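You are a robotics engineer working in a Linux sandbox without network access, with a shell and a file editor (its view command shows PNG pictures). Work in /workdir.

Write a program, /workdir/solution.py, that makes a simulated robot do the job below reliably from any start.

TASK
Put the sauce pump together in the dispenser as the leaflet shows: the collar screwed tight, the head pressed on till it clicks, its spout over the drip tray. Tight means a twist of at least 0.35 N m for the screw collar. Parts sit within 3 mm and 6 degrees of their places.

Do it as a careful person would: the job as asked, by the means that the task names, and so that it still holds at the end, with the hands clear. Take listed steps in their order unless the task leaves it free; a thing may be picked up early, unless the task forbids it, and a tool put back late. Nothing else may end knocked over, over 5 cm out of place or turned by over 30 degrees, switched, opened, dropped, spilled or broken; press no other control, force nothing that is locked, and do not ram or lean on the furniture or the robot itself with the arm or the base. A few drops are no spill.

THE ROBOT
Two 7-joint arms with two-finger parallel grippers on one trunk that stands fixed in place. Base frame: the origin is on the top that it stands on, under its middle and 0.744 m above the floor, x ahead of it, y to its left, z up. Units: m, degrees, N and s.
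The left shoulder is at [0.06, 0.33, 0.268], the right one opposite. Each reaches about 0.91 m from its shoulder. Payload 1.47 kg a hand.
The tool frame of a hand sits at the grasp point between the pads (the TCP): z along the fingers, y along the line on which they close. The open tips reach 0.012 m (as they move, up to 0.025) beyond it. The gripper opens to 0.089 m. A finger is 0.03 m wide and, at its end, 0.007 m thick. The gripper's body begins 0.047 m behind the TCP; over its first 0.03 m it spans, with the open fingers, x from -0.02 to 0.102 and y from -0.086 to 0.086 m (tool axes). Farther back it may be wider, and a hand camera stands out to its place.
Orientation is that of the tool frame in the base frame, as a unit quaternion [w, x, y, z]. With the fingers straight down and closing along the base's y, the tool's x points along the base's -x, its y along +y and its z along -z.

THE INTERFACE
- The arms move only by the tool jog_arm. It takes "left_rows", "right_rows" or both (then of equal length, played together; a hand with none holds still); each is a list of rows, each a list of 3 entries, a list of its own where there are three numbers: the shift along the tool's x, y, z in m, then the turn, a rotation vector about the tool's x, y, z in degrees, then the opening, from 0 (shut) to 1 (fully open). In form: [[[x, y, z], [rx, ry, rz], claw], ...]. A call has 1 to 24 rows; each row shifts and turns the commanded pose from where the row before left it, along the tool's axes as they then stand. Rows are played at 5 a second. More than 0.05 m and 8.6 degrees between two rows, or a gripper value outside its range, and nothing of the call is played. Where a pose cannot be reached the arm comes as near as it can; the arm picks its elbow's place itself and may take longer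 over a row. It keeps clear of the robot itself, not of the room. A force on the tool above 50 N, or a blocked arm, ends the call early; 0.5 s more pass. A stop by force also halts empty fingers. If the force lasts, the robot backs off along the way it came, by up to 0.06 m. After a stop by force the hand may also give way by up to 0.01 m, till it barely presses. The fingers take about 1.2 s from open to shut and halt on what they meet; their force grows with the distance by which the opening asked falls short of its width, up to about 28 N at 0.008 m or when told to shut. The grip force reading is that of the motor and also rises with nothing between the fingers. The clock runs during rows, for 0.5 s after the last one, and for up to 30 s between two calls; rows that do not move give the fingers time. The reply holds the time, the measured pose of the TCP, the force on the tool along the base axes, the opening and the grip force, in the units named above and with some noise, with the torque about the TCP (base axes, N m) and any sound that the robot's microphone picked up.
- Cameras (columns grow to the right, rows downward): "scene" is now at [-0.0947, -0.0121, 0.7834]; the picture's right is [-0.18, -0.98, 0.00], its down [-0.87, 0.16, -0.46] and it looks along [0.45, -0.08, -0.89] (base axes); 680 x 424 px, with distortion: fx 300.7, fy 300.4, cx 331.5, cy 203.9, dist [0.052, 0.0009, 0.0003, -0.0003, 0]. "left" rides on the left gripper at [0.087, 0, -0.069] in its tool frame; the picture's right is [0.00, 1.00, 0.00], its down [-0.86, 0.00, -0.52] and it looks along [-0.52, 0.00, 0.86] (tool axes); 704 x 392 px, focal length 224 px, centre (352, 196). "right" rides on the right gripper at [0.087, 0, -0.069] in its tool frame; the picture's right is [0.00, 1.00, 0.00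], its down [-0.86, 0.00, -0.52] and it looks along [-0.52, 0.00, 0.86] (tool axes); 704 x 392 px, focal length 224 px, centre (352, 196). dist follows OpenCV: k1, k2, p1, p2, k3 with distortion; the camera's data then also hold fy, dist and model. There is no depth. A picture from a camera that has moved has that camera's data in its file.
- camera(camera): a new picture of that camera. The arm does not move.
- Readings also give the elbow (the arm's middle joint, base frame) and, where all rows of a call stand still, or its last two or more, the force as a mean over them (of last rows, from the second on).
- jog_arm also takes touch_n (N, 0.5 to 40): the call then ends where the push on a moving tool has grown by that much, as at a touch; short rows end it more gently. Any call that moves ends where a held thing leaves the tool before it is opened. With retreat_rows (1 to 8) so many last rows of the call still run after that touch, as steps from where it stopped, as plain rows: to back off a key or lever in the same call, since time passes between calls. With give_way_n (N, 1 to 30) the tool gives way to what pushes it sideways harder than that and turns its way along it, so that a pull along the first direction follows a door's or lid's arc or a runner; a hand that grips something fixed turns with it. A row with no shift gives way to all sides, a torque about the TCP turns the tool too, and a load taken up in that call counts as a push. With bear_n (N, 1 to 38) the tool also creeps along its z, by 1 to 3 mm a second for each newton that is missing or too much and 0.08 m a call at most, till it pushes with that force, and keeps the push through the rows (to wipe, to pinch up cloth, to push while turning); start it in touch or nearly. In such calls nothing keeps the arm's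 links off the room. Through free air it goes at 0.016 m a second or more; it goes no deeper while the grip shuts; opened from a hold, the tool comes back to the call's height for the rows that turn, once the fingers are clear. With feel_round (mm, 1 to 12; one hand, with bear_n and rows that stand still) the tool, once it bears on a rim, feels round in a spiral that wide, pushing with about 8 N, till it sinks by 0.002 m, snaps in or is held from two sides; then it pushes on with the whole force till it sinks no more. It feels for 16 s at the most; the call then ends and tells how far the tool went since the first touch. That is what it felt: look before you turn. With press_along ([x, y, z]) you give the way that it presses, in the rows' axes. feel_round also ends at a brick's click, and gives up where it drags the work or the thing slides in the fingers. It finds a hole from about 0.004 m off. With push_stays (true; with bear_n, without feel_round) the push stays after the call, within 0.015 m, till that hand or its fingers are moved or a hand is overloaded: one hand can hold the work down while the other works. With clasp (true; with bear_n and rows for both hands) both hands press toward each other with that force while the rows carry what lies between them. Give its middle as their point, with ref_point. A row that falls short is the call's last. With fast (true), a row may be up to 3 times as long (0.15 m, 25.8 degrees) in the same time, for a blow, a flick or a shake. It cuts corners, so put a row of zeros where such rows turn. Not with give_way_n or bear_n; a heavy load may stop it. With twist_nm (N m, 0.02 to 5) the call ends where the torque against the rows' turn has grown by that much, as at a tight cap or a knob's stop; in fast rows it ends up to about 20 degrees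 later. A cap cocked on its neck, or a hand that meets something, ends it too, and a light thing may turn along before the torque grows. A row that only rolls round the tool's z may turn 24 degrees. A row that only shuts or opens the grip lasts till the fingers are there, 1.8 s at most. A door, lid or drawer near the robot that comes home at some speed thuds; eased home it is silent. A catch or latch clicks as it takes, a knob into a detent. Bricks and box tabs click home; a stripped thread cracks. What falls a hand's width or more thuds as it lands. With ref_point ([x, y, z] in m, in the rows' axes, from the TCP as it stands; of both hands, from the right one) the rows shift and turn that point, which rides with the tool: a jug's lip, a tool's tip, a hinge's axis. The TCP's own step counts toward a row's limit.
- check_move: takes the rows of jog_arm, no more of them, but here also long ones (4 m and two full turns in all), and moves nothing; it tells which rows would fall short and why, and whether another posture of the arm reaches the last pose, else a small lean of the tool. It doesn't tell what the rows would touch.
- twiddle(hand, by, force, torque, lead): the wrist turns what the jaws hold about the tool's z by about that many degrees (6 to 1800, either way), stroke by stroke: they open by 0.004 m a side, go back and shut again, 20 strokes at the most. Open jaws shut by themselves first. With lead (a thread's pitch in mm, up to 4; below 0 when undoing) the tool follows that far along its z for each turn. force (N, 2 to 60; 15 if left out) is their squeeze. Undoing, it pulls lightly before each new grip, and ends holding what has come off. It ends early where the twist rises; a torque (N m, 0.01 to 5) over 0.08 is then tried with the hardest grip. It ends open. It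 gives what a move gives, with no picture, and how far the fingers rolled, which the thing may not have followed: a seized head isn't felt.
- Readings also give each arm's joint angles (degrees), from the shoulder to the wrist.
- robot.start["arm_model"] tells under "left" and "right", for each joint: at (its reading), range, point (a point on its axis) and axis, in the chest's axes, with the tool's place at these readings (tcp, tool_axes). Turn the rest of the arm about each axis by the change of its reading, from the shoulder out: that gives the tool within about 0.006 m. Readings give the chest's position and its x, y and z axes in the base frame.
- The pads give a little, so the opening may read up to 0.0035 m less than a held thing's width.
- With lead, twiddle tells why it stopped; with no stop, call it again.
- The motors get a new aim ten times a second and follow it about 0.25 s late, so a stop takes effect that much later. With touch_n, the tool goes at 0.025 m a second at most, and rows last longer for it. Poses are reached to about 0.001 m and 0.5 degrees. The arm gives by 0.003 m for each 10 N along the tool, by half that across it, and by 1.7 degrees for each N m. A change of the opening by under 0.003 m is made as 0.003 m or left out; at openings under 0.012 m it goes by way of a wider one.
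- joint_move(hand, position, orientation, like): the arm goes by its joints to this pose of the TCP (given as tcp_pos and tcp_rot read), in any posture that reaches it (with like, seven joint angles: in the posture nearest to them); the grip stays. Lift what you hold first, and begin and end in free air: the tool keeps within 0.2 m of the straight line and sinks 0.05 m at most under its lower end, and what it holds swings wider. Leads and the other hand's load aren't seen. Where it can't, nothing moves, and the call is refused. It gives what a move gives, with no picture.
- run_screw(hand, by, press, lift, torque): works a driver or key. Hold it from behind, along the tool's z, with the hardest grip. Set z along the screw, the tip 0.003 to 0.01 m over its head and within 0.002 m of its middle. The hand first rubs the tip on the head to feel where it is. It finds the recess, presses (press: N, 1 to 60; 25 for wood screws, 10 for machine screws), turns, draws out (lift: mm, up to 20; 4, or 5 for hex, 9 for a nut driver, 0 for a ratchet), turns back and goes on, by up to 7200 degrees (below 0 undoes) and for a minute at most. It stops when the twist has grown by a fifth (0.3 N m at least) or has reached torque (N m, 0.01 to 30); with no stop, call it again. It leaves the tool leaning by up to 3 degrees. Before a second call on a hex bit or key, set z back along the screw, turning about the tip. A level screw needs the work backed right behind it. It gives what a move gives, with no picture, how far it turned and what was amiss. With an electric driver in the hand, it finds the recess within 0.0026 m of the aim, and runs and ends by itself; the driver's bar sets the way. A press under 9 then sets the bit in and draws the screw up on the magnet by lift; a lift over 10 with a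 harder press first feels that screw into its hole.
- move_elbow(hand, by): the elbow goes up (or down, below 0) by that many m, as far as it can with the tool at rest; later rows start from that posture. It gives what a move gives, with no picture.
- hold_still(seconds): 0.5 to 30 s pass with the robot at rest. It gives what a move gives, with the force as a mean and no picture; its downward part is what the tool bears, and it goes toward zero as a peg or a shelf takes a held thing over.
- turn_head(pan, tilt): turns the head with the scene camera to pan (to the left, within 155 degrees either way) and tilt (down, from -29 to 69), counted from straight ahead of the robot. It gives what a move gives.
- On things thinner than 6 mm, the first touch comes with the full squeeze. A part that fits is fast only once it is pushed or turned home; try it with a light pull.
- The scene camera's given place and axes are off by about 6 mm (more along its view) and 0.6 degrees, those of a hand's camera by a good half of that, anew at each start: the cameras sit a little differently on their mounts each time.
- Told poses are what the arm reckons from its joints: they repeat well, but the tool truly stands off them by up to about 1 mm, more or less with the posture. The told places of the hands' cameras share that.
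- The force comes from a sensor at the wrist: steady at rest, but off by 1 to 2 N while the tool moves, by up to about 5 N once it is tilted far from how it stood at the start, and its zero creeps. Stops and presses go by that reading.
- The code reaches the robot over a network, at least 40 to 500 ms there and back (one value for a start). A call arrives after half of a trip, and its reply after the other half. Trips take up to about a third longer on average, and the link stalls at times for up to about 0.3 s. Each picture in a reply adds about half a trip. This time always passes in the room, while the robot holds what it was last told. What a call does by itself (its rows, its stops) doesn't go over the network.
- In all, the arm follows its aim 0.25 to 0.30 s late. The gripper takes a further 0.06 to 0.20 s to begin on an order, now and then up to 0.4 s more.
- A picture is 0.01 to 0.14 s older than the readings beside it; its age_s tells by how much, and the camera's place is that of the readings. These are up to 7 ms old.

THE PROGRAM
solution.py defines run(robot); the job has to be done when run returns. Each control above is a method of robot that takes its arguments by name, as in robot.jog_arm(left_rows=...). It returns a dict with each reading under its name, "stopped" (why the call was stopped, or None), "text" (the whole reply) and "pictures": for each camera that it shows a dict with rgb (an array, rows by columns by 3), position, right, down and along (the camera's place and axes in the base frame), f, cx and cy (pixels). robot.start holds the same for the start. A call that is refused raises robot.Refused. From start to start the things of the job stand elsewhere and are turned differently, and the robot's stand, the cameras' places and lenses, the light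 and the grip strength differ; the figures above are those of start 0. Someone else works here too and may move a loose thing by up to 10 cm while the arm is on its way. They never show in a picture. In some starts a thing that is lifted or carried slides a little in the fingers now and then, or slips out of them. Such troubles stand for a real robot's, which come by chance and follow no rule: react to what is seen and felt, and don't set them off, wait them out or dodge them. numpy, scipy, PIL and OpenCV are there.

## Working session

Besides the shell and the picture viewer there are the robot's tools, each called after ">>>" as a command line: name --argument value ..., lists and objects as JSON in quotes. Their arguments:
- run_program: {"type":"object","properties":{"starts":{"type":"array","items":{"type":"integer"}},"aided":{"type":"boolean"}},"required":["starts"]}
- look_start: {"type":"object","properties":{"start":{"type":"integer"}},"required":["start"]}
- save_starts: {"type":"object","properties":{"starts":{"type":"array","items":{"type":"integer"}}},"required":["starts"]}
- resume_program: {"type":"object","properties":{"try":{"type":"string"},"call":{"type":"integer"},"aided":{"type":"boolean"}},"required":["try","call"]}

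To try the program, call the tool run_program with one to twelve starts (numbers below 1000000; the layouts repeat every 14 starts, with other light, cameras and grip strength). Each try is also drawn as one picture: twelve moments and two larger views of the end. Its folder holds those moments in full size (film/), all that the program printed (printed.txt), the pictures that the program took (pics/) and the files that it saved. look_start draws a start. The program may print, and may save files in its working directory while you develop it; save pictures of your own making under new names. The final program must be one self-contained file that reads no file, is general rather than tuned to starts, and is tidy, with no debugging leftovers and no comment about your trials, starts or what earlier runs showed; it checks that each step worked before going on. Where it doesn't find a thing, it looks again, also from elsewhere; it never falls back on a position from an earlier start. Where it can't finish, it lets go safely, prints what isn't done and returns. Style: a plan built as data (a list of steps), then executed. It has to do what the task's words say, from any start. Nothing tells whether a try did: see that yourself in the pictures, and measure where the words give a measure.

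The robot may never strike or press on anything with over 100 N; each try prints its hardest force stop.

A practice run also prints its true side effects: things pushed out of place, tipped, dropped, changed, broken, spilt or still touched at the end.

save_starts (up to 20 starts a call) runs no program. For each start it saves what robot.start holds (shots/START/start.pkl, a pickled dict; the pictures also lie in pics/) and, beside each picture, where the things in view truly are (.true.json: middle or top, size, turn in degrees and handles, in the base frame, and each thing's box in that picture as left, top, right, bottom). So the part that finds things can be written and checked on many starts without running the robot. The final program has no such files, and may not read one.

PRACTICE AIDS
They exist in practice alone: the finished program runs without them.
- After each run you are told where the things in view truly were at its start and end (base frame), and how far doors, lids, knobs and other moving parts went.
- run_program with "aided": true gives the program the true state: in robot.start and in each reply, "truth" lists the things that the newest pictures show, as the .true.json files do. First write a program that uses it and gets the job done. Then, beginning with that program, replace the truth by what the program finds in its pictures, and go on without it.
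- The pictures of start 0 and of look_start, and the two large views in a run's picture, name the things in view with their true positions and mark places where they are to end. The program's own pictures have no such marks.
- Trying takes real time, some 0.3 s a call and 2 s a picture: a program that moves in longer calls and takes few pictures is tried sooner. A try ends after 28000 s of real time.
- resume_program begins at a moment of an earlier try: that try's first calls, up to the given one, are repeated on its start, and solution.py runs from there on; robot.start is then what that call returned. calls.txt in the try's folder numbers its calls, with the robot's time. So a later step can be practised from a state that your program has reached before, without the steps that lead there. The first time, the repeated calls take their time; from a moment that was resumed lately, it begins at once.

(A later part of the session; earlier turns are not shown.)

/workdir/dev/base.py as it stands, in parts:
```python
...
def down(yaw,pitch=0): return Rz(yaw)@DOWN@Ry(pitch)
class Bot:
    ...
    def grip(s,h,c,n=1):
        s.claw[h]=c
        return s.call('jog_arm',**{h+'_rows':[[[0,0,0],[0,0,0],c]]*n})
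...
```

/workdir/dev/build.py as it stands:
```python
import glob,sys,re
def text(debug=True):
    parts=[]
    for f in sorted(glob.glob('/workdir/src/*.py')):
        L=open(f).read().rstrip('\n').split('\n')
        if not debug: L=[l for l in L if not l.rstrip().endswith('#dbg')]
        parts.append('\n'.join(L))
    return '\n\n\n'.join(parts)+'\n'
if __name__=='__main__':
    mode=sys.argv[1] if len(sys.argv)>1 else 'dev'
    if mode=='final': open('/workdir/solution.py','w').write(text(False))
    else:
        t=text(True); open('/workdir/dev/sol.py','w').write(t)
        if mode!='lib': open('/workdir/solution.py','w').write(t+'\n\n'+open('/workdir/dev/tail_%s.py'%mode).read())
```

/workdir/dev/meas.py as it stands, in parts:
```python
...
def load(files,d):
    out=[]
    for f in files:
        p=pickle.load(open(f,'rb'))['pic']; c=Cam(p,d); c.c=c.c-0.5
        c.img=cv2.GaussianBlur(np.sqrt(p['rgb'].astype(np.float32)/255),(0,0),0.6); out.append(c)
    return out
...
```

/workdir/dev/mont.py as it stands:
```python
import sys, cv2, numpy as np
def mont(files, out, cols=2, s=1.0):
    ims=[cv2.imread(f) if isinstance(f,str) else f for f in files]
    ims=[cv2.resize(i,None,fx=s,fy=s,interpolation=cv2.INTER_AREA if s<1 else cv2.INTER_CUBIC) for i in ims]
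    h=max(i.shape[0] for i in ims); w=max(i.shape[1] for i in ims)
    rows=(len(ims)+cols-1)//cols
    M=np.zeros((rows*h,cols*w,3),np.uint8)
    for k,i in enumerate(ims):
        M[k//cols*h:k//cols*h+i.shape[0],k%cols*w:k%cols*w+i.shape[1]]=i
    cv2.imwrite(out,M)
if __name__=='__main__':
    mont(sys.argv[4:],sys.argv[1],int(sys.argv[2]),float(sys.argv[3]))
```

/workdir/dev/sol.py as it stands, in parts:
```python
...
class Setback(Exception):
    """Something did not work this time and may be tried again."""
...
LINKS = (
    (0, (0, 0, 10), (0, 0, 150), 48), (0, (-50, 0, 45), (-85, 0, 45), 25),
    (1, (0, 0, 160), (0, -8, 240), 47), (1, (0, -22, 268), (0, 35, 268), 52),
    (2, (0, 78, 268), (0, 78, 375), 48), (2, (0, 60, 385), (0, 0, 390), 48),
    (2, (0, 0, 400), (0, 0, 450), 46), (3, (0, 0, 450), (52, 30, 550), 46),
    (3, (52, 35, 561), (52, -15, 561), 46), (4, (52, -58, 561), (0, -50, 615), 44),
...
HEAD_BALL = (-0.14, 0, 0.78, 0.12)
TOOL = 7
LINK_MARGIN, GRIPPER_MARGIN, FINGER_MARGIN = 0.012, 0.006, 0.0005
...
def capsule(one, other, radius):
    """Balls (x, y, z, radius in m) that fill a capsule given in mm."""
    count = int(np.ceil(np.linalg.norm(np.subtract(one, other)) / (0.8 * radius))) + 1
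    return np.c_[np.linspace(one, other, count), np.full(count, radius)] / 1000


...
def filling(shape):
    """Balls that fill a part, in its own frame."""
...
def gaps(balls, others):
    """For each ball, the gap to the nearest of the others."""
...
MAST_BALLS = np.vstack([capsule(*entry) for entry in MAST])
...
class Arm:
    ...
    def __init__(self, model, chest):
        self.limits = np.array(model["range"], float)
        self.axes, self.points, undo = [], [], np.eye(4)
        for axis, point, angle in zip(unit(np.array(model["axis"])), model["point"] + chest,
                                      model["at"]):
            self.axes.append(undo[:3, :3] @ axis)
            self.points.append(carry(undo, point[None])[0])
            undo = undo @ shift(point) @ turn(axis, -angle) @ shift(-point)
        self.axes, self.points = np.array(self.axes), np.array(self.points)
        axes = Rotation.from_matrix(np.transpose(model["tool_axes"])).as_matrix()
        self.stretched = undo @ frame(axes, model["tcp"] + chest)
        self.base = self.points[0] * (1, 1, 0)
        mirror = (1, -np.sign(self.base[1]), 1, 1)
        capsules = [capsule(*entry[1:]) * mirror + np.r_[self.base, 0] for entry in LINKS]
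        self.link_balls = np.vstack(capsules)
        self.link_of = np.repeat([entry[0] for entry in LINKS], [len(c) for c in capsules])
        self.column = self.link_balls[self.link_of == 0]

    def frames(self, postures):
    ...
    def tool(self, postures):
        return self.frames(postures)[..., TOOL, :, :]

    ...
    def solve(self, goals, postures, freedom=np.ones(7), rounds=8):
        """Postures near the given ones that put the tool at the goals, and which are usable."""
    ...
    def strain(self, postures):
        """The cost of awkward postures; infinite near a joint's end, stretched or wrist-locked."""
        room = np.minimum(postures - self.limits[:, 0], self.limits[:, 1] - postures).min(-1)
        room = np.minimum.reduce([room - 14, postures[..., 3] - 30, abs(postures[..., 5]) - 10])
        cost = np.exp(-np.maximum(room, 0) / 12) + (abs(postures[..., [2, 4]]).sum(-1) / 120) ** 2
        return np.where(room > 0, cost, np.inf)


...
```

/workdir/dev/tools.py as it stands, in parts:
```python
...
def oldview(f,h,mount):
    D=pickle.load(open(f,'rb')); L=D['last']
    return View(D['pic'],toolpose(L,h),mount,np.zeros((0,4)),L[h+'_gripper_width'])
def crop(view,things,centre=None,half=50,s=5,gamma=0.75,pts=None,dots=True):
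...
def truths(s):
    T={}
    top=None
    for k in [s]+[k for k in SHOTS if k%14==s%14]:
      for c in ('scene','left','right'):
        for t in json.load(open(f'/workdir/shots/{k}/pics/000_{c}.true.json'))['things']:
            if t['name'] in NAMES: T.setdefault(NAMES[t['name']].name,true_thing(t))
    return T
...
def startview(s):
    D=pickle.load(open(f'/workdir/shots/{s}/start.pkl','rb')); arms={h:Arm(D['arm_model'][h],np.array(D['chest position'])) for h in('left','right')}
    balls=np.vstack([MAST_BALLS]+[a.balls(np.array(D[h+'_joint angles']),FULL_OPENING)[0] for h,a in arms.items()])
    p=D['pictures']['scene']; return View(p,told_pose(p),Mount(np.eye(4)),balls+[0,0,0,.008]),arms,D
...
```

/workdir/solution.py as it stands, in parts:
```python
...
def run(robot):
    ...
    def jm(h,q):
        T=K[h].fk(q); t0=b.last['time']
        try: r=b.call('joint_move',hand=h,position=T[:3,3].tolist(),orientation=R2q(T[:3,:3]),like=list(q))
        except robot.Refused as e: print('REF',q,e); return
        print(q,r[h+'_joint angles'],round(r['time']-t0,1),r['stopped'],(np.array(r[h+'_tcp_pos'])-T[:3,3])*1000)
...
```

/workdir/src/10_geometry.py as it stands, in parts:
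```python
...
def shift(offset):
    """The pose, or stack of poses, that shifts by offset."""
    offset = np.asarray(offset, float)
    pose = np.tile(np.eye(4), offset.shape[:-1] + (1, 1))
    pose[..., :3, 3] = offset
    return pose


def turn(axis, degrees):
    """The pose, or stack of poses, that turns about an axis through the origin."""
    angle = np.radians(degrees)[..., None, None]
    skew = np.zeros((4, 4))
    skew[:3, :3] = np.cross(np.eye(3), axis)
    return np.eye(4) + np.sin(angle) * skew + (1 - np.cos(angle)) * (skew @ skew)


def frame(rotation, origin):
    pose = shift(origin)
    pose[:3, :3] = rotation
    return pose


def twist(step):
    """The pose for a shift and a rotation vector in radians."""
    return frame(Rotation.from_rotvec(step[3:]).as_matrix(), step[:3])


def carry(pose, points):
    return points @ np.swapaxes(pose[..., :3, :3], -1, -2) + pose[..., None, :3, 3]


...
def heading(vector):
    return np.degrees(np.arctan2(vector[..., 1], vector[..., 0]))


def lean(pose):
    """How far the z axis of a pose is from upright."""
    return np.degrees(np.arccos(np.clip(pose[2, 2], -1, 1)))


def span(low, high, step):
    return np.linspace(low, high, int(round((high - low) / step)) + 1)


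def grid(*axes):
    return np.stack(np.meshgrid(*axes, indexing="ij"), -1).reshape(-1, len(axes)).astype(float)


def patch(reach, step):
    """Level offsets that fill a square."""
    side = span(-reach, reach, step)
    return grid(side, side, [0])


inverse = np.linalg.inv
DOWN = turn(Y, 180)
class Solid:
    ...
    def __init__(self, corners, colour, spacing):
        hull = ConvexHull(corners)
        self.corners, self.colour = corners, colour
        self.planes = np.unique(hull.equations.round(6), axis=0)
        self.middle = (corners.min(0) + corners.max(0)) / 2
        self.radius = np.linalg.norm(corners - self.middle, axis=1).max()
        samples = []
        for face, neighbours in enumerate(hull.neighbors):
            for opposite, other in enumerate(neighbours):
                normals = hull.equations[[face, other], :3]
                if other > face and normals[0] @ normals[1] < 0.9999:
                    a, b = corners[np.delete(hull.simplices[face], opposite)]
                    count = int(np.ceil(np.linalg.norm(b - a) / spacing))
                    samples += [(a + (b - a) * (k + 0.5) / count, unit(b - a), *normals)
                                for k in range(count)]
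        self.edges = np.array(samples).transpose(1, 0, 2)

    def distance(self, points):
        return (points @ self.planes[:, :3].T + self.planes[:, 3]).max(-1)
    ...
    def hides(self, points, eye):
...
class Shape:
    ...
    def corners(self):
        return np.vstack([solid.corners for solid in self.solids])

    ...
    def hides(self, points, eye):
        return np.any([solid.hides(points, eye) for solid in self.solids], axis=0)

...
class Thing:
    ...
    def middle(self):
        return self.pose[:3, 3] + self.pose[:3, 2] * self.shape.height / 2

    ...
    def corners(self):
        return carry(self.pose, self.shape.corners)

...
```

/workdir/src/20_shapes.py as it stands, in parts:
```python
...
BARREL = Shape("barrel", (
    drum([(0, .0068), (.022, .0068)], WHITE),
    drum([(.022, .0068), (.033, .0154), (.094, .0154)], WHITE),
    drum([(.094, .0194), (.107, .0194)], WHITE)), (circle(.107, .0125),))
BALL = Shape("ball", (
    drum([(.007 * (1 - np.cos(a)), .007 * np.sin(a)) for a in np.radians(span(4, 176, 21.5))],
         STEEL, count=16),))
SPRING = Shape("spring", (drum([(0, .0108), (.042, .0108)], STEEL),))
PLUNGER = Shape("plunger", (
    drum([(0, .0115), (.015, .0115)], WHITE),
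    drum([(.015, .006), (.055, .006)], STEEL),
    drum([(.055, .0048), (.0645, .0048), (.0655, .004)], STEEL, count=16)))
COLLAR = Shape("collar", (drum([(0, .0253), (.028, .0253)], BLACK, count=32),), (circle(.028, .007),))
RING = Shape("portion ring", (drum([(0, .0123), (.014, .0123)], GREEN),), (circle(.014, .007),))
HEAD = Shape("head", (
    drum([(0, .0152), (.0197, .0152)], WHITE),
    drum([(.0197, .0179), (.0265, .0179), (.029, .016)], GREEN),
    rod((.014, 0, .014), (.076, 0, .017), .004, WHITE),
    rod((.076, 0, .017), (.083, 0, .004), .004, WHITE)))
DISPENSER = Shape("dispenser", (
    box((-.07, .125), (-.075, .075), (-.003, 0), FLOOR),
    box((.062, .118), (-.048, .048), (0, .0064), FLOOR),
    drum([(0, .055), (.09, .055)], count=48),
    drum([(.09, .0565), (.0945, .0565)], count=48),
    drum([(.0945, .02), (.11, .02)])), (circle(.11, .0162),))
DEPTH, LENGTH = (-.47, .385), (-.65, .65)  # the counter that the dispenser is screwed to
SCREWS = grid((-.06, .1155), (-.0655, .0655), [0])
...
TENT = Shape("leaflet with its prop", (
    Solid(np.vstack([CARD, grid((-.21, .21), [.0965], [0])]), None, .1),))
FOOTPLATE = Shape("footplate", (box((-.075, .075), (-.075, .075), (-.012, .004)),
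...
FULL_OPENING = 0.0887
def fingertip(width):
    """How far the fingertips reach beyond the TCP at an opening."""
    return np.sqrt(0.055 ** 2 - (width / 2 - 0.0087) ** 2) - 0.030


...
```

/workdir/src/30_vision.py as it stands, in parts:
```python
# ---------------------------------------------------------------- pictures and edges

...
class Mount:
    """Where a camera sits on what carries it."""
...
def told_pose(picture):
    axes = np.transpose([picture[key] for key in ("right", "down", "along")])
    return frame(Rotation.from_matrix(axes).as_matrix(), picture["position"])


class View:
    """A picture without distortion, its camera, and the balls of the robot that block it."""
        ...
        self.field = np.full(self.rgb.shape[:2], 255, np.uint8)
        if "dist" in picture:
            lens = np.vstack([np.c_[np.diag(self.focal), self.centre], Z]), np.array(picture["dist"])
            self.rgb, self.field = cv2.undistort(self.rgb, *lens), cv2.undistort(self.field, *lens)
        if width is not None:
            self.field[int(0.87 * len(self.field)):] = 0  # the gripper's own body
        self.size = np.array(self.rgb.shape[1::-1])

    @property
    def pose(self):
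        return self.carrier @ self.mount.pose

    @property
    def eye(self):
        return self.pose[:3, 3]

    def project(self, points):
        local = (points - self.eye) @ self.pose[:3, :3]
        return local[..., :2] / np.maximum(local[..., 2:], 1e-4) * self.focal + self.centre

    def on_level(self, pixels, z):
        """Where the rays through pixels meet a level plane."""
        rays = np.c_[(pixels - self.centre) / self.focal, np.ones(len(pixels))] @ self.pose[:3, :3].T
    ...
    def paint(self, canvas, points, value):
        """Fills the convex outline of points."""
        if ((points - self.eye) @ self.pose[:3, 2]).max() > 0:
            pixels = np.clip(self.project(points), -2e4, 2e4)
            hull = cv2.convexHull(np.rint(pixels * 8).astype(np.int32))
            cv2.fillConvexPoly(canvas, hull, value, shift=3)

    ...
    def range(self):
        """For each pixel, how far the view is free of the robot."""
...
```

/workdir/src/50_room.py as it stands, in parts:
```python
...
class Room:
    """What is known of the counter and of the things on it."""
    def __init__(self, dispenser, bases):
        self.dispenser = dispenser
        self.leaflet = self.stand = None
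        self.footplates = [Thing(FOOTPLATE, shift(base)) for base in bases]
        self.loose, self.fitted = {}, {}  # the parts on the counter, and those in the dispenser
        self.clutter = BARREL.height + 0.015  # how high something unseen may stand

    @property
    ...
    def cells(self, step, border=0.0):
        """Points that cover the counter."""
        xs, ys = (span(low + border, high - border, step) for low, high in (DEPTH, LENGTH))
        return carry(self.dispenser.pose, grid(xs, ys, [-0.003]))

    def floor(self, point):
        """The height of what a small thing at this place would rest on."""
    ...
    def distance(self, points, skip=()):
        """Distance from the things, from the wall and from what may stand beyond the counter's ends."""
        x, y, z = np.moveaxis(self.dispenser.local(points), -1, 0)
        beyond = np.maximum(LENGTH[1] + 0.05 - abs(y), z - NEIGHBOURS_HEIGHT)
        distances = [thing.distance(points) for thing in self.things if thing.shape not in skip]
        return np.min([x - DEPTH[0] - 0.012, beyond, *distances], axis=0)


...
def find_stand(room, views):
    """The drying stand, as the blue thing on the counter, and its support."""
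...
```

```bash
cd /workdir; sed -i 's/(-.47, .385), (-.65, .65)/(-.465, .385), (-.65, .65)/' src/20_shapes.py
python3 - <<'E'
s=open('src/10_geometry.py').read()
s=s.replace('''        self.edges = np.array(samples).transpose(1, 0, 2)
''','''        self.edges = np.array(samples).transpose(1, 0, 2)
        self.skin = np.vstack([corners, self.edges[0]])
''')
open('src/10_geometry.py','w').write(s)
s=open('src/20_shapes.py').read()
s=s.replace("[.0965], [0])]), None, .1),))","[.0965], [0])]), None, .02),))")
open('src/20_shapes.py','w').write(s)
s=open('src/30_vision.py').read()
s=s.replace('''        """Fills the convex outline of points."""
        if ((points - self.eye) @ self.pose[:3, 2]).max() > 0:
            pixels = np.clip(self.project(points), -2e4, 2e4)
            hull = cv2.convexHull(np.rint(pixels * 8).astype(np.int32))
''','''        """Fills the convex outline of those points that lie before the camera."""
        points = points[(points - self.eye) @ self.pose[:3, 2] > 0.005]
        if len(points):
            hull = cv2.convexHull(np.rint(self.project(points) * 8).astype(np.int32))
''')
open('src/30_vision.py','w').write(s)
s=open('src/50_room.py').read()
s=s.replace('''        self.clutter = BARREL.height + 0.015  # how high something unseen may stand
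''','')
s=s.replace('''    @property
    def furniture(self):''','''    @property
    def clutter(self):
        """How high above the counter a part may stand, seen or not."""
        return 0.008 + (PLUNGER if BARREL in self.fitted else BARREL).height

    @property
    def furniture(self):''')
open('src/50_room.py','w').write(s)
E
cat > src/60_motion.py <<'E'
# ---------------------------------------------------------------- moving the hands

ROUTE_MARGIN = 0.02
JOINT_LEVERS = np.array([1, 1, 0.7, 0.7, 0.5, 0.4, 0.2])  # how much each joint sweeps


def sweep(one, other):
    return np.linalg.norm((one - other) * JOINT_LEVERS, axis=-1)


def between(one, other, step):
    return np.linspace(one, other, int(np.ceil(sweep(one, other) / step)) + 1)


def upright_postures(rolls):
    """A lattice of postures with the tool pointing down."""
    base, shoulder, elbow, roll = grid(span(-160, 160, 20), span(-50, 30, 20), span(50, 130, 20), rolls).T
    return np.c_[base, shoulder, 0 * base, elbow, 0 * base, 180 - shoulder - elbow, roll]


class Hand(Arm):
    """One arm with its gripper and camera."""

    def __init__(self, rig, name):
        start = rig.reply
        super().__init__(start["arm_model"][name], np.array(start["chest position"]))
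        self.rig, self.name = rig, name
        self.claw = min(1.0, self.width / FULL_OPENING)
        self.load = None  # the part that is held, in the tool frame
        self.mount = Mount(inverse(self.pose) @ told_pose(start["pictures"][name]))
        self.calibrated = False

    def reading(self, key):
        return np.array(self.rig.reply[f"{self.name}_{key}"], float)

    @property
    def posture(self):
        return self.reading("joint angles")

    @property
    def width(self):
        return float(self.reading("gripper_width"))

    @property
    def pose(self):
        rotation = Rotation.from_quat(np.roll(self.reading("tcp_rot"), -1))
        return frame(rotation.as_matrix(), self.reading("tcp_pos"))

    @property
    def bulk(self):
        return self.balls(self.posture, self.width)[0]

    @property
    def other(self):
        return next(hand for hand in self.rig.hands if hand is not self)

    def room_to_spare(self, postures, width, load=None, level=None, alone=False):
        """For each posture and ball, the gap beyond its margin to the nearest obstacle.

        Given a level, the hand has to stay that far above the counter.  Alone, the other
        arm is taken to have made way.
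        """
        room = self.rig.room
        carried = filling(load.shape) if load else np.zeros((0, 4))
        if load:
            carried[:, :3] = carry(load.pose, carried[:, :3])
        balls, links, margins = self.balls(postures, width, carried)
        gap = room.distance(balls[..., :3]) - balls[..., 3]
        height = balls[..., 2] - balls[..., 3] - room.top
        if level is None:
            height[:, margins <= FINGER_MARGIN] = 1
        height[:, links > 1] -= level or 0
        robot = np.vstack([MAST_BALLS, HEAD_BALL, self.other.column if alone else self.other.bulk])
        gap = np.minimum.reduce([gap, height, gaps(balls, robot)])
        for far, near in ((links == TOOL, links <= 3), ((links > 4) & (links < TOOL), links <= 2)):
            gap[:, far] = np.minimum(gap[:, far], gaps(balls[:, far], balls[:, near]))
        return (gap - margins)[:, links > 0]

    def cost(self, postures, width, **conditions):
        """How awkward and how cramped postures are; infinite where they would touch."""
        spare = self.room_to_spare(postures, width, alone=True, **conditions)
        cramp = np.sqrt(np.exp(-np.maximum(spare, 0) / 0.005).sum(1))
        return np.where(spare.min(1) > 0, self.strain(postures) + cramp, np.inf)

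    def approaches(self, poses, lift, width):
        """For each tool pose, the cost of coming down the lift to it, and the posture to start in."""
        postures, which = self.postures(poses)
        costs = np.zeros(len(which))
        for share in (0, 0.2, 0.5, 1):
            if len(which):
                postures, reached = self.solve(shift(share * lift) @ poses[which], postures, rounds=5)
                costs += np.where(reached, self.cost(postures, width), np.inf) / 4
                postures, which, costs = (a[np.isfinite(costs)] for a in (postures, which, costs))
        best, starts = np.full(len(poses), np.inf), np.zeros((len(poses), 7))
        order = np.argsort(-costs)
        best[which[order]], starts[which[order]] = costs[order], postures[order]
        return best, starts

    def route(self, goal):
        """Postures that lead to the goal with straight, free ways between them."""
        ends = np.array([self.posture, goal])
        level = self.rig.room.clutter if self.load is None else 0.02

        def spare(postures):
            return self.room_to_spare(postures, self.width, self.load, level).min(1)

        def free(postures):
            allowed = at_ends - 0.003 + 0.0004 * sweep(postures[:, None], ends)
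            return spare(postures) >= np.minimum(allowed.min(1), ROUTE_MARGIN)

        def passable(one, other):
            return free(between(one, other, 2)).all()

        at_ends = spare(ends)
        if passable(*ends):
            return [goal]
        steps = grid((-.08, 0, .08), (-.08, 0, .08), (0.03, 0.1, 0.2))
        nearby = [self.solve(shift(steps) @ self.tool(end), np.tile(end, (len(steps), 1)))[0]
                  for end in ends]
        nodes = np.vstack([*nearby, upright_postures(np.r_[ends[:, 6], -120, 0, 120])])
        nodes = nodes[np.isfinite(self.strain(nodes))]
        nodes = np.vstack([ends, nodes[free(nodes)]])
        lengths = sweep(nodes[:, None], nodes) + 5
        close = lengths <= np.sort(lengths)[:, min(30, len(nodes) - 1), None]
        close[:2] = True
        lengths *= close | close.T
        proven = set()
        for _ in range(400):
            total, before = dijkstra(lengths ** 1.3, indices=1, return_predecessors=True)
            if not np.isfinite(total[0]):
                break
            path = [0]
            while path[-1] != 1:
                path.append(before[path[-1]])
            for a, b in set(zip(path, path[1:])) - proven:
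                if not passable(nodes[a], nodes[b]):
                    lengths[a, b] = lengths[b, a] = 0
                    break
                proven.add((a, b))
            else:
                for k in reversed(range(1, len(path) - 1)):
                    if passable(nodes[path[k - 1]], nodes[path[k + 1]]):
                        del path[k]
                return nodes[path[1:]]
        raise Setback(f"there is no free way for the {self.name} arm")

    def travel(self, goal):
        """Goes to a posture through free air."""
        for corner in self.route(goal):
            for posture in between(self.posture, corner, 40)[1:]:
                pose = self.tool(posture)
                quaternion = np.roll(Rotation.from_matrix(pose[:3, :3]).as_quat(), 1)
                stopped = self.rig.call("joint_move", hand=self.name, position=pose[:3, 3].tolist(),
                                        orientation=quaternion.tolist(), like=posture.tolist())
                print("   travel", self.name, posture.round(), (self.posture - posture).round(1), stopped)  #dbg
                if stopped:
                    raise Setback(f"the {self.name} arm was stopped on its way: {stopped}")

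    def make_way(self, postures, width):
        """Moves aside, if need be, for the other arm to go through the given postures."""
        other = self.other
        way = np.vstack([between(a, b, 15) for a, b in zip([other.posture, *postures], postures)])
        taken = np.vstack(other.balls(np.vstack([way, postures]), width)[0])
        taken = taken[np.unique(np.rint(taken / 0.03), axis=0, return_index=True)[1]]
        options = np.vstack([self.posture, upright_postures([np.clip(self.posture[6], -140, 140)])])
        options = options[np.r_[True, np.isfinite(self.strain(options[1:]))]]
        balls, links, _ = self.balls(options, self.width)
        apart = np.array([gaps(entry[links > 0], taken) for entry in balls])
        spare = self.room_to_spare(options, self.width, level=0.25).min(1)
        cost = np.exp(-np.maximum(apart, -0.02) / 0.03).sum(1) + 0.004 * sweep(options, self.posture)
        cost[1:] += np.where(spare[1:] > ROUTE_MARGIN, 0.5, np.inf)
        for choice in np.argsort(cost)[:4]:
            if choice == 0:
                return
            try:
                return self.travel(options[choice])
            except Setback as setback:
                print(f"Parking the {self.name} arm: {setback}.")

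    def visit(self, *postures):
        """Goes to the first of the postures, once the other arm has made way for all of them."""
        self.other.make_way(np.array(postures), self.width)
        self.travel(postures[0])

    def play(self, motions, **stops):
        """Moves the tool by steps given in its own frame; tells why it stopped early, if it did."""
        rows = [[motion[:3, 3].tolist(),
                 Rotation.from_matrix(motion[:3, :3]).as_rotvec(degrees=True).tolist(), self.claw]
                for motion in motions]
        for first in range(0, len(rows), 24):
            stopped = self.rig.call("jog_arm", **{f"{self.name}_rows": rows[first:first + 24]}, **stops)
            if stopped:
                return stopped
        return None

    def glide(self, goal, pace=0.025, **stops):
        """Moves the tool in a straight line, by pace a row; tells why it stopped early, if it did."""
        motion = inverse(self.pose) @ goal
        step = np.r_[motion[:3, 3], Rotation.from_matrix(motion[:3, :3]).as_rotvec()]
        count = int(max(np.linalg.norm(step[:3]) / pace, np.linalg.norm(step[3:]) / 0.1)) + 1
        poses = [twist(step * k / count) for k in range(count + 1)]
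        stopped = self.play([inverse(a) @ b for a, b in zip(poses, poses[1:])], **stops)
        print("   glide", (step[:3] * 1000).round(1), "off", ((self.pose - goal)[:3, 3] * 1000).round(1), Rotation.from_matrix(self.pose[:3, :3] @ goal[:3, :3].T).as_rotvec(degrees=True).round(1), "F", self.reading("force"), "q", self.posture.round(), (stopped or "")[:60], self.rig.reply.get("heard", ""))  #dbg
        return stopped

    def rise(self, height, pace=0.025):
        return self.glide(shift(height * Z) @ self.pose, pace)

    def open_to(self, width):
        """Sets the opening; at none the fingers grip."""
        self.claw = min(1.0, width / FULL_OPENING)
        self.play([np.eye(4)])
        if width:
            self.load = None

    def look(self):
        """A picture from the hand's camera."""
        picture = self.rig.robot.camera(camera=self.name)["pictures"][self.name]
        balls = np.vstack([MAST_BALLS, self.other.bulk, self.balls(self.posture, self.width)[0]])
        balls[:, 3] += np.where(balls[:, 3] > 0.015, 0.006, 0.0007)
        balls = balls[np.linalg.norm(balls[:, :3] - picture["position"], axis=1) > 0.045]
        view = View(picture, self.pose, self.mount, balls, self.width)
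        record(self, view, picture)  #dbg
        return view


class Rig:
    """The robot, its last reply, and what it has learnt of the room."""

    def __init__(self, robot):
        self.robot, self.reply = robot, robot.start
        self.hands = [Hand(self, name) for name in ("left", "right")]
        self.room = None
        self.sounds = []

    def call(self, control, **arguments):
        """Works a control; tells why it stopped early, if it did."""
        try:
            self.reply = getattr(self.robot, control)(**arguments)
        except self.robot.Refused as refusal:
            return f"refused: {refusal}"
        if self.reply.get("heard"):
            self.sounds.append(str(self.reply["heard"]))
        return self.reply["stopped"]

    def overview(self):
        """A picture from the scene camera."""
        picture = self.robot.camera(camera="scene")["pictures"]["scene"]
        balls = np.vstack([MAST_BALLS[MAST_BALLS[:, 2] < 0.6], *(hand.bulk for hand in self.hands)])
        return View(picture, told_pose(picture), Mount(np.eye(4)), balls + (0, 0, 0, 0.008))
E
cat > src/70_errands.py <<'E'
# ---------------------------------------------------------------- choosing grasps

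FINGER_PLAY = 0.014  # how much wider than a part the fingers come down
SPINS = span(0, 345, 15)
LIFT = 0.1


@dataclass(frozen=True)
class Part:
    """How a part is held and where it goes.  Heights are above the dispenser's plate."""
    shape: Shape
    width: float  # where it is gripped
    depth: float  # how far the fingertips go below its top
    entry: float  # the height of its foot where it meets the pump
    seat: float  # the height of its foot when it is in place
    ledge: float  # the height of what is then under the fingertips
    tilt: float  # how far the fingers may slant when they put it in

    @property
    def opening(self):
        return self.width + FINGER_PLAY

    def seated(self, room, rise=0.0):
        return Thing(self.shape, room.dispenser.pose @ shift((self.seat + rise) * Z))

    def grasp(self, spin, tilt, lying=False):
        """The tool's pose in the part's frame, and how far the fingertips stay above its foot."""
        side, angle = (1 if tilt >= 0 else -1), np.radians(abs(tilt))
        aside, depth = min(0.015 * np.cos(angle), 0.002 / max(np.tan(angle), 1e-6)), self.depth
        if lying:
            more = max(0, 0.03 * np.cos(angle) - self.width / 2 + 0.0015 - aside)
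            aside, depth = aside + more, depth + more * np.tan(angle)
        corner = shift((side * aside, 0, self.shape.height - depth))
        pad = shift((side * 0.015, 0, -fingertip(self.width)))
        return turn(Z, spin) @ corner @ DOWN @ turn(Y, tilt) @ pad, self.shape.height - depth


@dataclass
class Errand:
    """One hand's way of taking a part from where it is to a place."""
    cost: float
    hand: Hand
    thing: Thing
    grasp: np.ndarray  # the tool in the part's frame
    lift: np.ndarray  # from the grasp to where the hand hovers
    departure: np.ndarray  # the posture in which it hovers there
    place: np.ndarray  # the part's pose where it is let go
    arrival: np.ndarray  # the posture in which it hovers over that


def way_out(room, thing):
    """The lift, as upright as may be, on which a part keeps clear of what is round it."""
    balls = filling(thing.shape)
    balls[:, :3] = carry(thing.pose, balls[:, :3])
    robot = np.vstack([MAST_BALLS, *(plate.pose[:, 3] * (1, 1, 0, 0) + capsule(*LINKS[0][1:])
                                     for plate in room.footplates)])
    lifts = patch(0.04, 0.02) + LIFT * Z
    path = balls + np.pad(lifts[:, None, None] * span(0.1, 1, 0.1)[:, None, None], [(0, 0)] * 3 + [(0, 1)])
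    gap = np.minimum(room.distance(path[..., :3], [thing.shape]) - path[..., 3], gaps(path, robot))
    cost = np.exp(-gap.min(2) / 0.004).sum(1) + 20 * np.linalg.norm(lifts[:, :2], axis=1)
    return lifts[cost.argmin()]


def blindness(hand, thing, poses):
    """The share of a part that other things hide from the camera of a hand in each pose."""
    others = [other for other in hand.rig.room.things if other.shape is not thing.shape
              and other.distance(thing.middle[None])[0] < 0.11]
    points = carry(thing.pose, thing.shape.corners[::7])
    eyes = np.repeat((poses @ hand.mount.pose)[:, :3, 3], len(points), axis=0)
    hidden = np.zeros(len(eyes), bool)
    for other in others:
        hidden |= other.hides(np.tile(points, (len(poses), 1)), eyes)
    return hidden.reshape(len(poses), -1).mean(1)


def takings(hand, part, thing, tilt):
    """The ways for a hand to take the part with the fingers at a tilt, as errands with no end yet."""
    lying = lean(thing.pose) > 45
    if lying:
        spins = [heading(-thing.pose[2]) + (180 if tilt > 0 else 0)] if abs(tilt) >= 30 else []
    else:
        spins = SPINS if part.shape is not HEAD else (-20, 0, 20, 160, 180, 200)
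    if len(spins) == 0:
        return []
    grasps = np.array([part.grasp(spin, tilt, lying)[0] for spin in spins])
    lift = way_out(hand.rig.room, thing)
    costs, departures = hand.approaches(thing.pose @ grasps, lift, part.opening)
    costs += 3 * blindness(hand, thing, shift(0.03 * Z) @ thing.pose @ grasps) + (tilt / 25) ** 2
    return [Errand(cost + 0.002 * sweep(departure, hand.posture), hand, thing, grasp, lift, departure,
                   None, None)
            for cost, grasp, departure in zip(costs, grasps, departures) if np.isfinite(cost)]


def completed(errands, part, places, rise):
    """The best of the errands (of one hand and tilt) when they end at one of the places."""
    if not errands:
        return None
    hand, grasps = errands[0].hand, np.array([errand.grasp for errand in errands])
    if part.shape is HEAD:
        places = np.array([[place] * len(errands) for place in places])
        poses = places @ grasps
    else:
        poses = (places[:, None] @ turn(Z, SPINS) @ grasps[0]).reshape(-1, 1, 4, 4)
        places = poses @ inverse(grasps)
    costs, arrivals = hand.approaches(poses.reshape(-1, 4, 4), rise * Z, part.opening)
    arrivals = np.broadcast_to(arrivals.reshape(*poses.shape[:2], 7), (*places.shape[:2], 7))
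    costs = (costs.reshape(poses.shape[:2]) + [errand.cost for errand in errands]
             + 0.002 * sweep(arrivals, np.array([errand.departure for errand in errands])))
    best = np.unravel_index(costs.argmin(), costs.shape)
    if not np.isfinite(costs[best]):
        return None
    return replace(errands[best[1]], cost=costs[best], place=places[best], arrival=arrivals[best])


def best_errand(rig, part, thing, ending, steepest):
    """The cheapest errand for a part, steeper tilts being tried only while they may pay."""
    things = [thing]
    if lean(thing.pose) > 45 and part.shape in (SPRING, RING):
        things.append(Thing(thing.shape, thing.pose @ shift(thing.shape.height * Z) @ turn(X, 180)))
    best = None
    for tilt in sorted((-60, -45, -30, -20, -10, 0, 10, 20, 30, 45, 60), key=abs):
        if abs(tilt) > steepest or (best and best.cost < 4 + (tilt / 12) ** 2):
            break
        for hand, variant in itertools.product(rig.hands, things):
            errand = completed(takings(hand, part, variant, tilt), part,
                               *ending(part.grasp(0, tilt, lean(thing.pose) > 45)[1]))
            if errand and (best is None or errand.cost < best.cost):
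                best = errand
    return best


def errand_to_pump(rig, part, thing):
    """The best way to take the part straight to the dispenser, if there is one."""
    def ending(free_length):
        foot = max(part.seat, part.ledge + 0.0025 - free_length)
        return part.seated(rig.room, foot - part.seat).pose[None], part.entry + 0.03 - foot

    return best_errand(rig, part, thing, ending, part.tilt)


def errand_to_relay(rig, part, thing):
    """The best way to stand the part on a free spot from which it can go to the dispenser."""
    room = rig.room
    spots = room.cells(0.05, border=0.08)
    raised = np.c_[spots + 0.06 * Z, np.zeros(len(spots))]
    robot = np.vstack([MAST_BALLS, *(hand.column for hand in rig.hands)])
    free = np.minimum(room.distance(spots + 0.01 * Z), gaps(raised, robot) - 0.04) > 0.06
    spots = spots[free]
    reaches = np.array([np.linalg.norm((spots - hand.base)[:, :2], axis=1) for hand in rig.hands])
    costs = abs(reaches - 0.4).max(0) + 0.2 * np.linalg.norm(spots - thing.middle, axis=1)
    for spot in spots[np.argsort(costs)[:24:3]]:
        places = shift(spot) @ turn(Z, span(0, 315, 45) if part.shape is HEAD else [0])
        errand = best_errand(rig, part, thing, lambda _: (places, LIFT), 60)
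        if errand and errand_to_pump(rig, part, Thing(part.shape, errand.place)):
            return errand
    return None


PARTS = {part.shape: part for part in (
    Part(BARREL, width=.0384, depth=.011, entry=.11, seat=.0175, ledge=.11, tilt=60),
    Part(BALL, width=.014, depth=.0122, entry=.1245, seat=.049, ledge=.1245, tilt=45),
    Part(SPRING, width=.022, depth=.012, entry=.1245, seat=.064, ledge=.1245, tilt=60),
    Part(PLUNGER, width=.012, depth=.028, entry=.1245, seat=.106, ledge=.1245, tilt=30),
    Part(COLLAR, width=.0507, depth=.014, entry=.1715, seat=.108, ledge=.0945, tilt=20),
    Part(RING, width=.0243, depth=.011, entry=.1715, seat=.128, ledge=.128, tilt=45),
    Part(HEAD, width=.0359, depth=.012, entry=.1715, seat=.16, ledge=.142, tilt=20))}
E
cat >> dev/tools.py <<'E'
class FakeRobot:
    class Refused(Exception): pass
    def __init__(s,D): s.start=D; s.state=dict(D); s.n=0
    def joint_move(s,hand,position,orientation,like):
        s.state=dict(s.state); s.state.update({hand+'_joint angles':like,hand+'_tcp_pos':position,hand+'_tcp_rot':orientation,'stopped':None}); s.n+=1; return s.state
def fakerig(s):
    v,arms,D=startview(s); rig=Rig(FakeRobot(D)); T=truths(s); lay=pickle.load(open('/workdir/dev/layouts_raw.pkl','rb'))
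    P=np.mean([lay[k] for k in lay if k%14==s%14],0); P=shift([P[0,3],P[1,3],T['leaflet'].pose[2,3]+.003])@turn(Z,heading(P[:3,0]))
    rig.room=room=Room(Thing(DISPENSER,P),[h.base for h in rig.hands]); room.leaflet=T['leaflet']; room.stand=T.get('drying stand') or find_stand(room,[v])[0]
    room.loose={t.shape:t for t in T.values() if t.shape in PARTS}
    for t in room.loose.values():
        if lean(t.pose)<45: t.pose[2,3]=room.floor(t.pose[:3,3])
    return rig
E
cat > dev/t8.py <<'E'
from tools import *
import io,contextlib
for s in (map(int,sys.argv[1:]) if len(sys.argv)>1 else range(14)):
    rig=fakerig(s); room=rig.room
    print('layout',s,'start spare',[round(h.room_to_spare(h.posture[None],h.width,level=0.1).min(),3) for h in rig.hands])
    for sh,part in PARTS.items():
        if sh not in room.loose: print('  no',sh.name); room.fitted[sh]=part.seated(room); continue
        for k in range(2):
            t0=time.time(); thing=room.loose[sh]; e=errand_to_pump(rig,part,thing); relay=e is None
            if relay: e=errand_to_relay(rig,part,thing)
            if e is None: print('  FAIL',sh.name,thing.middle); break
            t1=time.time(); n=rig.robot.n; h=e.hand; rig.robot.state[h.name+'_gripper_width']=part.opening; rig.reply=rig.robot.state
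            try:
              with contextlib.redirect_stdout(io.StringIO()):
                h.visit(e.departure,e.arrival); del room.loose[sh]; h.load=Thing(sh,inverse(e.grasp)); h.travel(e.arrival); h.load=None
            except Setback as x: print('  SETBACK',x); h.load=None
            print('  %-12s %s %-5s cost %.1f tilt %3.0f'%(sh.name,'RELAY' if relay else '     ',h.name,e.cost,np.degrees(np.arcsin(e.grasp[2,0]))),thing.middle[:2].round(2),e.lift[:2],e.departure.round().astype(int),e.arrival.round().astype(int),'moves',rig.robot.n-n,'%.1f %.1f'%(t1-t0,time.time()-t1),flush=True)
            if not relay: break
            room.loose[sh]=Thing(sh,e.place)
        room.loose.pop(sh,None); room.fitted[sh]=part.seated(room)
E
timeout 550 python3 dev/t8.py 0 2 12
```

```text
layout 0 start spare [np.float64(0.056), np.float64(0.048)]
  SETBACK there is no free way for the right arm
  barrel             right cost 2.1 tilt  -0 [0.21 0.29] [0. 0.] [76 36  0 68  0 75 86] [ 45 -24   0 136   0  69  90] moves 0 0.3 18.2
  ball               left  cost 3.0 tilt  -0 [ 0.21 -0.12] [0. 0.] [ 71   8   0 124   0  48 -83] [ 59   5   0 119   0  56 -76] moves 3 0.2 0.9
  spring             left  cost 2.0 tilt  -0 [ 0.3  -0.22] [0. 0.] [ 66  28   0  91   0  60 -40] [ 59   4   0 116   0  60 -46] moves 3 0.4 0.9
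  plunger            left  cost 1.9 tilt -10 [ 0.2  -0.37] [0. 0.] [ 77  50   0  57   8  67 130] [ 58  11   0 104   2  75  12] moves 4 0.4 0.2
  collar             right cost 2.3 tilt  -0 [ 0.44 -0.43] [0. 0.] [-15  -6   0 141   0  45  86] [ 45 -24   0 139   0  65  90] moves 5 0.3 2.1
  FAIL portion ring [ 0.243  -0.406   0.0025]
  head               left  cost 1.4 tilt  -0 [ 0.34 -0.31] [0. 0.] [ 66  56   0  48   0  76 -17] [  59    2    0  112    0   66 -106] moves 6 0.2 10.3
layout 2 start spare [np.float64(0.025), np.float64(0.042)]
  barrel             left  cost 2.2 tilt  -0 [ 0.1  -0.22] [0. 0.] [ 58  18  33  99 -10  66 -71] [ 42  37  31  65 -18  83 -66] moves 2 0.2 0.2
  ball               right cost 3.3 tilt -10 [ 0.35 -0.14] [0. 0.] [ 37 -12   1 147 -11  51 -51] [ 20 -17   0 141  -2  66  -8] moves 6 0.5 14.5
  spring             right cost 2.3 tilt  -0 [ 0.48 -0.21] [0. 0.] [ 16   0   0 131   0  50  11] [ 19 -28   0 146   0  61   5] moves 3 0.5 1.4
  plunger            left  cost 2.2 tilt  -0 [ 0.18 -0.29] [0. 0.] [ 56  38  33  80 -22  68 -20] [ 41  37  31  72 -18  76 -20] moves 2 0.2 0.1
  collar             right cost 2.2 tilt  -0 [ 0.49 -0.34] [0. 0.] [ -1   1   0 133   0  46  14] [ 19 -29   0 143   0  67   5] moves 2 0.3 0.2
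  FAIL portion ring [ 0.42   -0.384   0.0035]
  head               right cost 1.5 tilt  -0 [ 0.58 -0.45] [0. 0.] [-13  18   0 109   0  53 -43] [ 19 -29   0 142   0  67 -25] moves 4 0.1 0.2
layout 12 start spare [np.float64(0.005), np.float64(0.035)]
  barrel             left  cost 2.3 tilt  -0 [ 0.09 -0.  ] [ 0.04 -0.02] [ 53 -22  24 139  10  62  71] [77 29  0 73  0 78 75] moves 5 0.2 0.8
  ball               left  cost 2.4 tilt  -0 [ 0.24 -0.02] [0. 0.] [ 63  -6   0 143   0  43  79] [77 31  0 83  0 66 75] moves 4 0.3 0.2
  spring             left  cost 2.1 tilt  -0 [-0.  -0.2] [0. 0.] [ 97  17   0 109   0  54  90] [77 30  0 80  0 70 90] moves 4 0.2 1.6
  SETBACK there is no free way for the right arm
  plunger            right cost 3.3 tilt -20 [ 0.05 -0.56] [0. 0.] [-91 -26   0 152  -2  74  -6] [ 20 -49   0 156   2  93   7] moves 2 0.4 17.9
  SETBACK there is no free way for the right arm
  collar             right cost 3.1 tilt -20 [ 0.26 -0.56] [0. 0.] [-49  -8   0 140   1  68   1] [ 25 -50   0 152  -1  97  -2] moves 0 0.6 8.6
  FAIL portion ring [ 0.233  -0.474   0.0015]
  SETBACK there is no free way for the right arm
  head               right cost 2.1 tilt -10 [ 0.17 -0.71] [0. 0.] [-76  -1   0 133   6  57  26] [ 23 -61   0 157   1  94   5] moves 1 0.2 17.6
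```

```bash
cd /workdir; python3 - <<'E'
s=open('src/70_errands.py').read()
s=s.replace("entry=.1715, seat=.108, ledge=.0945, tilt=20","entry=.1715, seat=.1, ledge=.0945, tilt=20")
open('src/70_errands.py','w').write(s)
s=open('src/40_body.py').read()
s=s.replace("        self.column = self.link_balls[self.link_of == 0]\n","        self.column = capsule((0, 0, 10), (0, 0, 280), 52) + np.r_[self.base, 0]\n")
open('src/40_body.py','w').write(s)
E
cat > dev/t9.py <<'E'
from tools import *
import sol
def why(h,goal):
    room=h.rig.room; print('FAILED route',h.name,h.posture.round(),goal.round(),'other',h.other.posture.round(),'load',h.load and h.load.shape.name)
    for q in between(h.posture,goal,12):
        sp=h.room_to_spare(q[None],h.width,h.load,room.clutter if h.load is None else .02)[0]; b,l,m=h.balls(q,h.width); b,l=b[l>0],l[l>0]; k=min(sp.argmin(),len(b)-1)
        print('   ',q.round(),'%.3f'%sp.min(),'link',l[k],b[k].round(3),'room %.3f other %.3f mast %.3f'%(room.distance(b[k:k+1,:3])[0]-b[k,3],gaps(b[k:k+1],h.other.bulk)[0],gaps(b[k:k+1],MAST_BALLS)[0]))
old=Hand.route
def route(h,goal):
    t=time.time()
    try: return old(h,goal)
    except Setback:
        import contextlib
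        with contextlib.redirect_stdout(sys.stderr): why(h,goal)
        raise
Hand.route=route
exec(open('dev/t8.py').read().split('\n',1)[1])
E
timeout 550 python3 dev/t9.py 0 12 2>&1 | head -90
```

```text
FAILED route right [-83. -15.  -4. 119.  -1.  76.  93.] [76. 36. -0. 68.  0. 75. 56.] other [  48.    7.    3.   93.   -0.   79. -129.] load None
    [-83. -15.  -4. 119.  -1.  76.  93.] 0.056 link 1 [ 0.038 -0.333  0.268  0.052] room 0.068 other 0.316 mast 0.265
    [-73. -12.  -4. 116.  -1.  76.  91.] 0.036 link 7 [ 0.167 -0.792  0.369  0.014] room 0.037 other 0.654 mast 0.784
    [-62.  -9.  -4. 112.  -1.  76.  88.] 0.025 link 7 [ 0.262 -0.778  0.368  0.014] room 0.026 other 0.617 mast 0.799
    [-51.  -5.  -3. 109.  -1.  76.  86.] 0.034 link 7 [ 0.356 -0.744  0.367  0.014] room 0.035 other 0.572 mast 0.799
    [-41.  -2.  -3. 106.  -1.  76.  83.] 0.039 link 7 [ 0.349 -0.73   0.39   0.019] room 0.045 other 0.553 mast 0.785
    [-30.   2.  -3. 102.  -1.  76.  81.] 0.056 link 1 [ 0.049 -0.349  0.268  0.052] room 0.068 other 0.321 mast 0.283
    [-19.   5.  -3.  99.  -1.  76.  78.] 0.056 link 1 [ 0.053 -0.351  0.268  0.052] room 0.068 other 0.319 mast 0.286
    [-9.  9. -2. 95. -1. 76. 76.] 0.056 link 1 [ 0.057 -0.352  0.268  0.052] room 0.068 other 0.318 mast 0.287
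    [ 2. 12. -2. 92. -0. 76. 73.] 0.052 link 7 [ 0.653 -0.315  0.344  0.014] room 0.053 other 0.292 mast 0.680
    [12. 16. -2. 89. -0. 76. 71.] 0.019 link 7 [ 0.638 -0.221  0.263  0.004] room 0.019 other 0.258 mast 0.619
    [23. 19. -1. 85. -0. 76. 69.] 0.016 link 7 [ 0.621 -0.106  0.254  0.004] room 0.016 other 0.224 mast 0.571
    [34. 22. -1. 82. -0. 76. 66.] -0.033 link 4 [ 0.36  -0.135  0.548  0.046] room 0.074 other -0.021 mast 0.403
    [44. 26. -1. 79. -0. 76. 64.] -0.071 link 5 [ 0.394 -0.064  0.525  0.032] room 0.088 other -0.059 mast 0.430
    [55. 29. -1. 75. -0. 76. 61.] -0.047 link 4 [ 0.283 -0.014  0.527  0.046] room 0.074 other -0.035 mast 0.304
    [66. 33. -0. 72. -0. 75. 59.] -0.000 link 5 [0.31  0.086 0.494 0.038] room 0.082 other 0.012 mast 0.340
    [76. 36. -0. 68.  0. 75. 56.] -0.005 link 6 [0.212 0.294 0.471 0.044] room 0.076 other 0.007 mast 0.346
layout 0 start spare [np.float64(0.056), np.float64(0.048)]
  SETBACK there is no free way for the right arm
  barrel             right cost 2.1 tilt  -0 [0.21 0.29] [0. 0.] [76 36  0 68  0 75 56] [ 45 -24   0 136   0  69  60] moves 0 0.2 16.1
  ball               left  cost 3.0 tilt  -0 [ 0.21 -0.12] [0. 0.] [ 71   8   0 124   0  48 -83] [ 59   5   0 119   0  56 -76] moves 3 0.2 0.8
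  spring             left  cost 2.0 tilt  -0 [ 0.3  -0.22] [0. 0.] [ 66  28   0  91   0  60 -40] [ 59   4   0 116   0  60 -46] moves 3 0.4 0.8
  plunger            left  cost 1.9 tilt -10 [ 0.2  -0.37] [0. 0.] [ 77  50   0  57   8  67 130] [ 58  11   0 104   2  75  12] moves 4 0.3 0.2
  collar             right cost 2.5 tilt  -0 [ 0.44 -0.43] [0. 0.] [-15  -6   0 141   0  45  86] [ 45 -24   0 139   0  65  90] moves 5 0.2 1.9
  portion ring       left  cost 3.1 tilt  10 [ 0.24 -0.41] [0. 0.] [76 66  0 34 -1 70  6] [ 63   5   0 111 -10  68 112] moves 6 0.3 10.2
  head               left  cost 1.5 tilt  -0 [ 0.34 -0.31] [0. 0.] [ 66  56   0  48   0  76 -17] [  59    2    0  112    0   66 -106] moves 6 0.2 2.3
layout 12 start spare [np.float64(0.005), np.float64(0.035)]
  barrel             left  cost 2.3 tilt  -0 [ 0.09 -0.  ] [ 0.04 -0.02] [ 53 -22  24 139  10  62  71] [77 29  0 73  0 78 60] moves 5 0.2 0.7
  ball               left  cost 2.4 tilt  -0 [ 0.24 -0.02] [0. 0.] [ 63  -6   0 143   0  43  79] [77 31  0 83  0 66 60] moves 4 0.3 0.2
  spring             left  cost 2.1 tilt  -0 [-0.  -0.2] [0. 0.] [ 97  17   0 109   0  54  90] [77 30  0 80  0 70 75] moves 4 0.2 1.5
  plunger            right cost 3.3 tilt -20 [ 0.05 -0.56] [0. 0.] [-91 -26   0 152  -2  74  -6] [ 20 -49   0 156   2  93   7] moves 6 0.3 2.9
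  collar             right cost 3.5 tilt -20 [ 0.26 -0.56] [0. 0.] [-49  -8   0 140   1  68   1] [ -6 -55  23 152  11  99 -23] moves 5 0.6 0.2
  portion ring       right cost 4.0 tilt -20 [ 0.23 -0.47] [0. 0.] [-42 -23   0 156   2  67   5] [ 20 -50   0 154   2  96   7] moves 4 0.3 0.9
FAILED route right [ 20. -50.  -0. 154.   2.  96.   7.] [-76.  -1.  -0. 133.   6.  57.  26.] other [77. 30. -0. 80. -0. 70. 75.] load None
    [ 20. -50.  -0. 154.   2.  96.   7.] -0.070 link 6 [ 0.212 -0.275  0.489  0.045] room 0.075 other -0.058 mast 0.335
    [ 10. -45.  -0. 152.   3.  92.   9.] -0.053 link 6 [ 0.235 -0.278  0.488  0.044] room 0.076 other -0.041 mast 0.354
    [  1. -40.  -0. 150.   3.  88.  11.] -0.035 link 7 [ 0.284 -0.289  0.289  0.023] room 0.097 other -0.029 mast 0.359
    [ -9. -35.  -0. 148.   3.  84.  13.] 0.013 link 7 [ 0.313 -0.331  0.285  0.023] room 0.092 other 0.019 mast 0.404
    [-19. -30.  -0. 145.   4.  80.  15.] 0.003 link 2 [ 0.085 -0.256  0.268  0.048] room 0.072 other 0.015 mast 0.211
    [-28. -25.  -0. 143.   4.  76.  17.] -0.008 link 2 [ 0.097 -0.261  0.268  0.048] room 0.072 other 0.004 mast 0.221
    [-38. -21.  -0. 141.   5.  73.  19.] -0.018 link 2 [ 0.108 -0.268  0.268  0.048] room 0.072 other -0.006 mast 0.232
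    [-48. -16.  -0. 139.   5.  69.  21.] -0.030 link 2 [ 0.111 -0.27   0.302  0.048] room 0.072 other -0.018 mast 0.239
    [-57. -11.  -0. 137.   5.  65.  23.] -0.038 link 2 [ 0.122 -0.282  0.303  0.048] room 0.072 other -0.026 mast 0.255
    [-67.  -6.  -0. 135.   6.  61.  25.] -0.038 link 2 [ 0.13  -0.296  0.303  0.048] room 0.072 other -0.026 mast 0.271
    [-76.  -1.  -0. 133.   6.  57.  26.] -0.033 link 2 [ 0.135 -0.31   0.339  0.048] room 0.072 other -0.021 mast 0.290
  SETBACK there is no free way for the right arm
  head               right cost 2.2 tilt -10 [ 0.17 -0.71] [0. 0.] [-76  -1   0 133   6  57  26] [ 23 -61   0 157   1  94   5] moves 0 0.2 14.5
```

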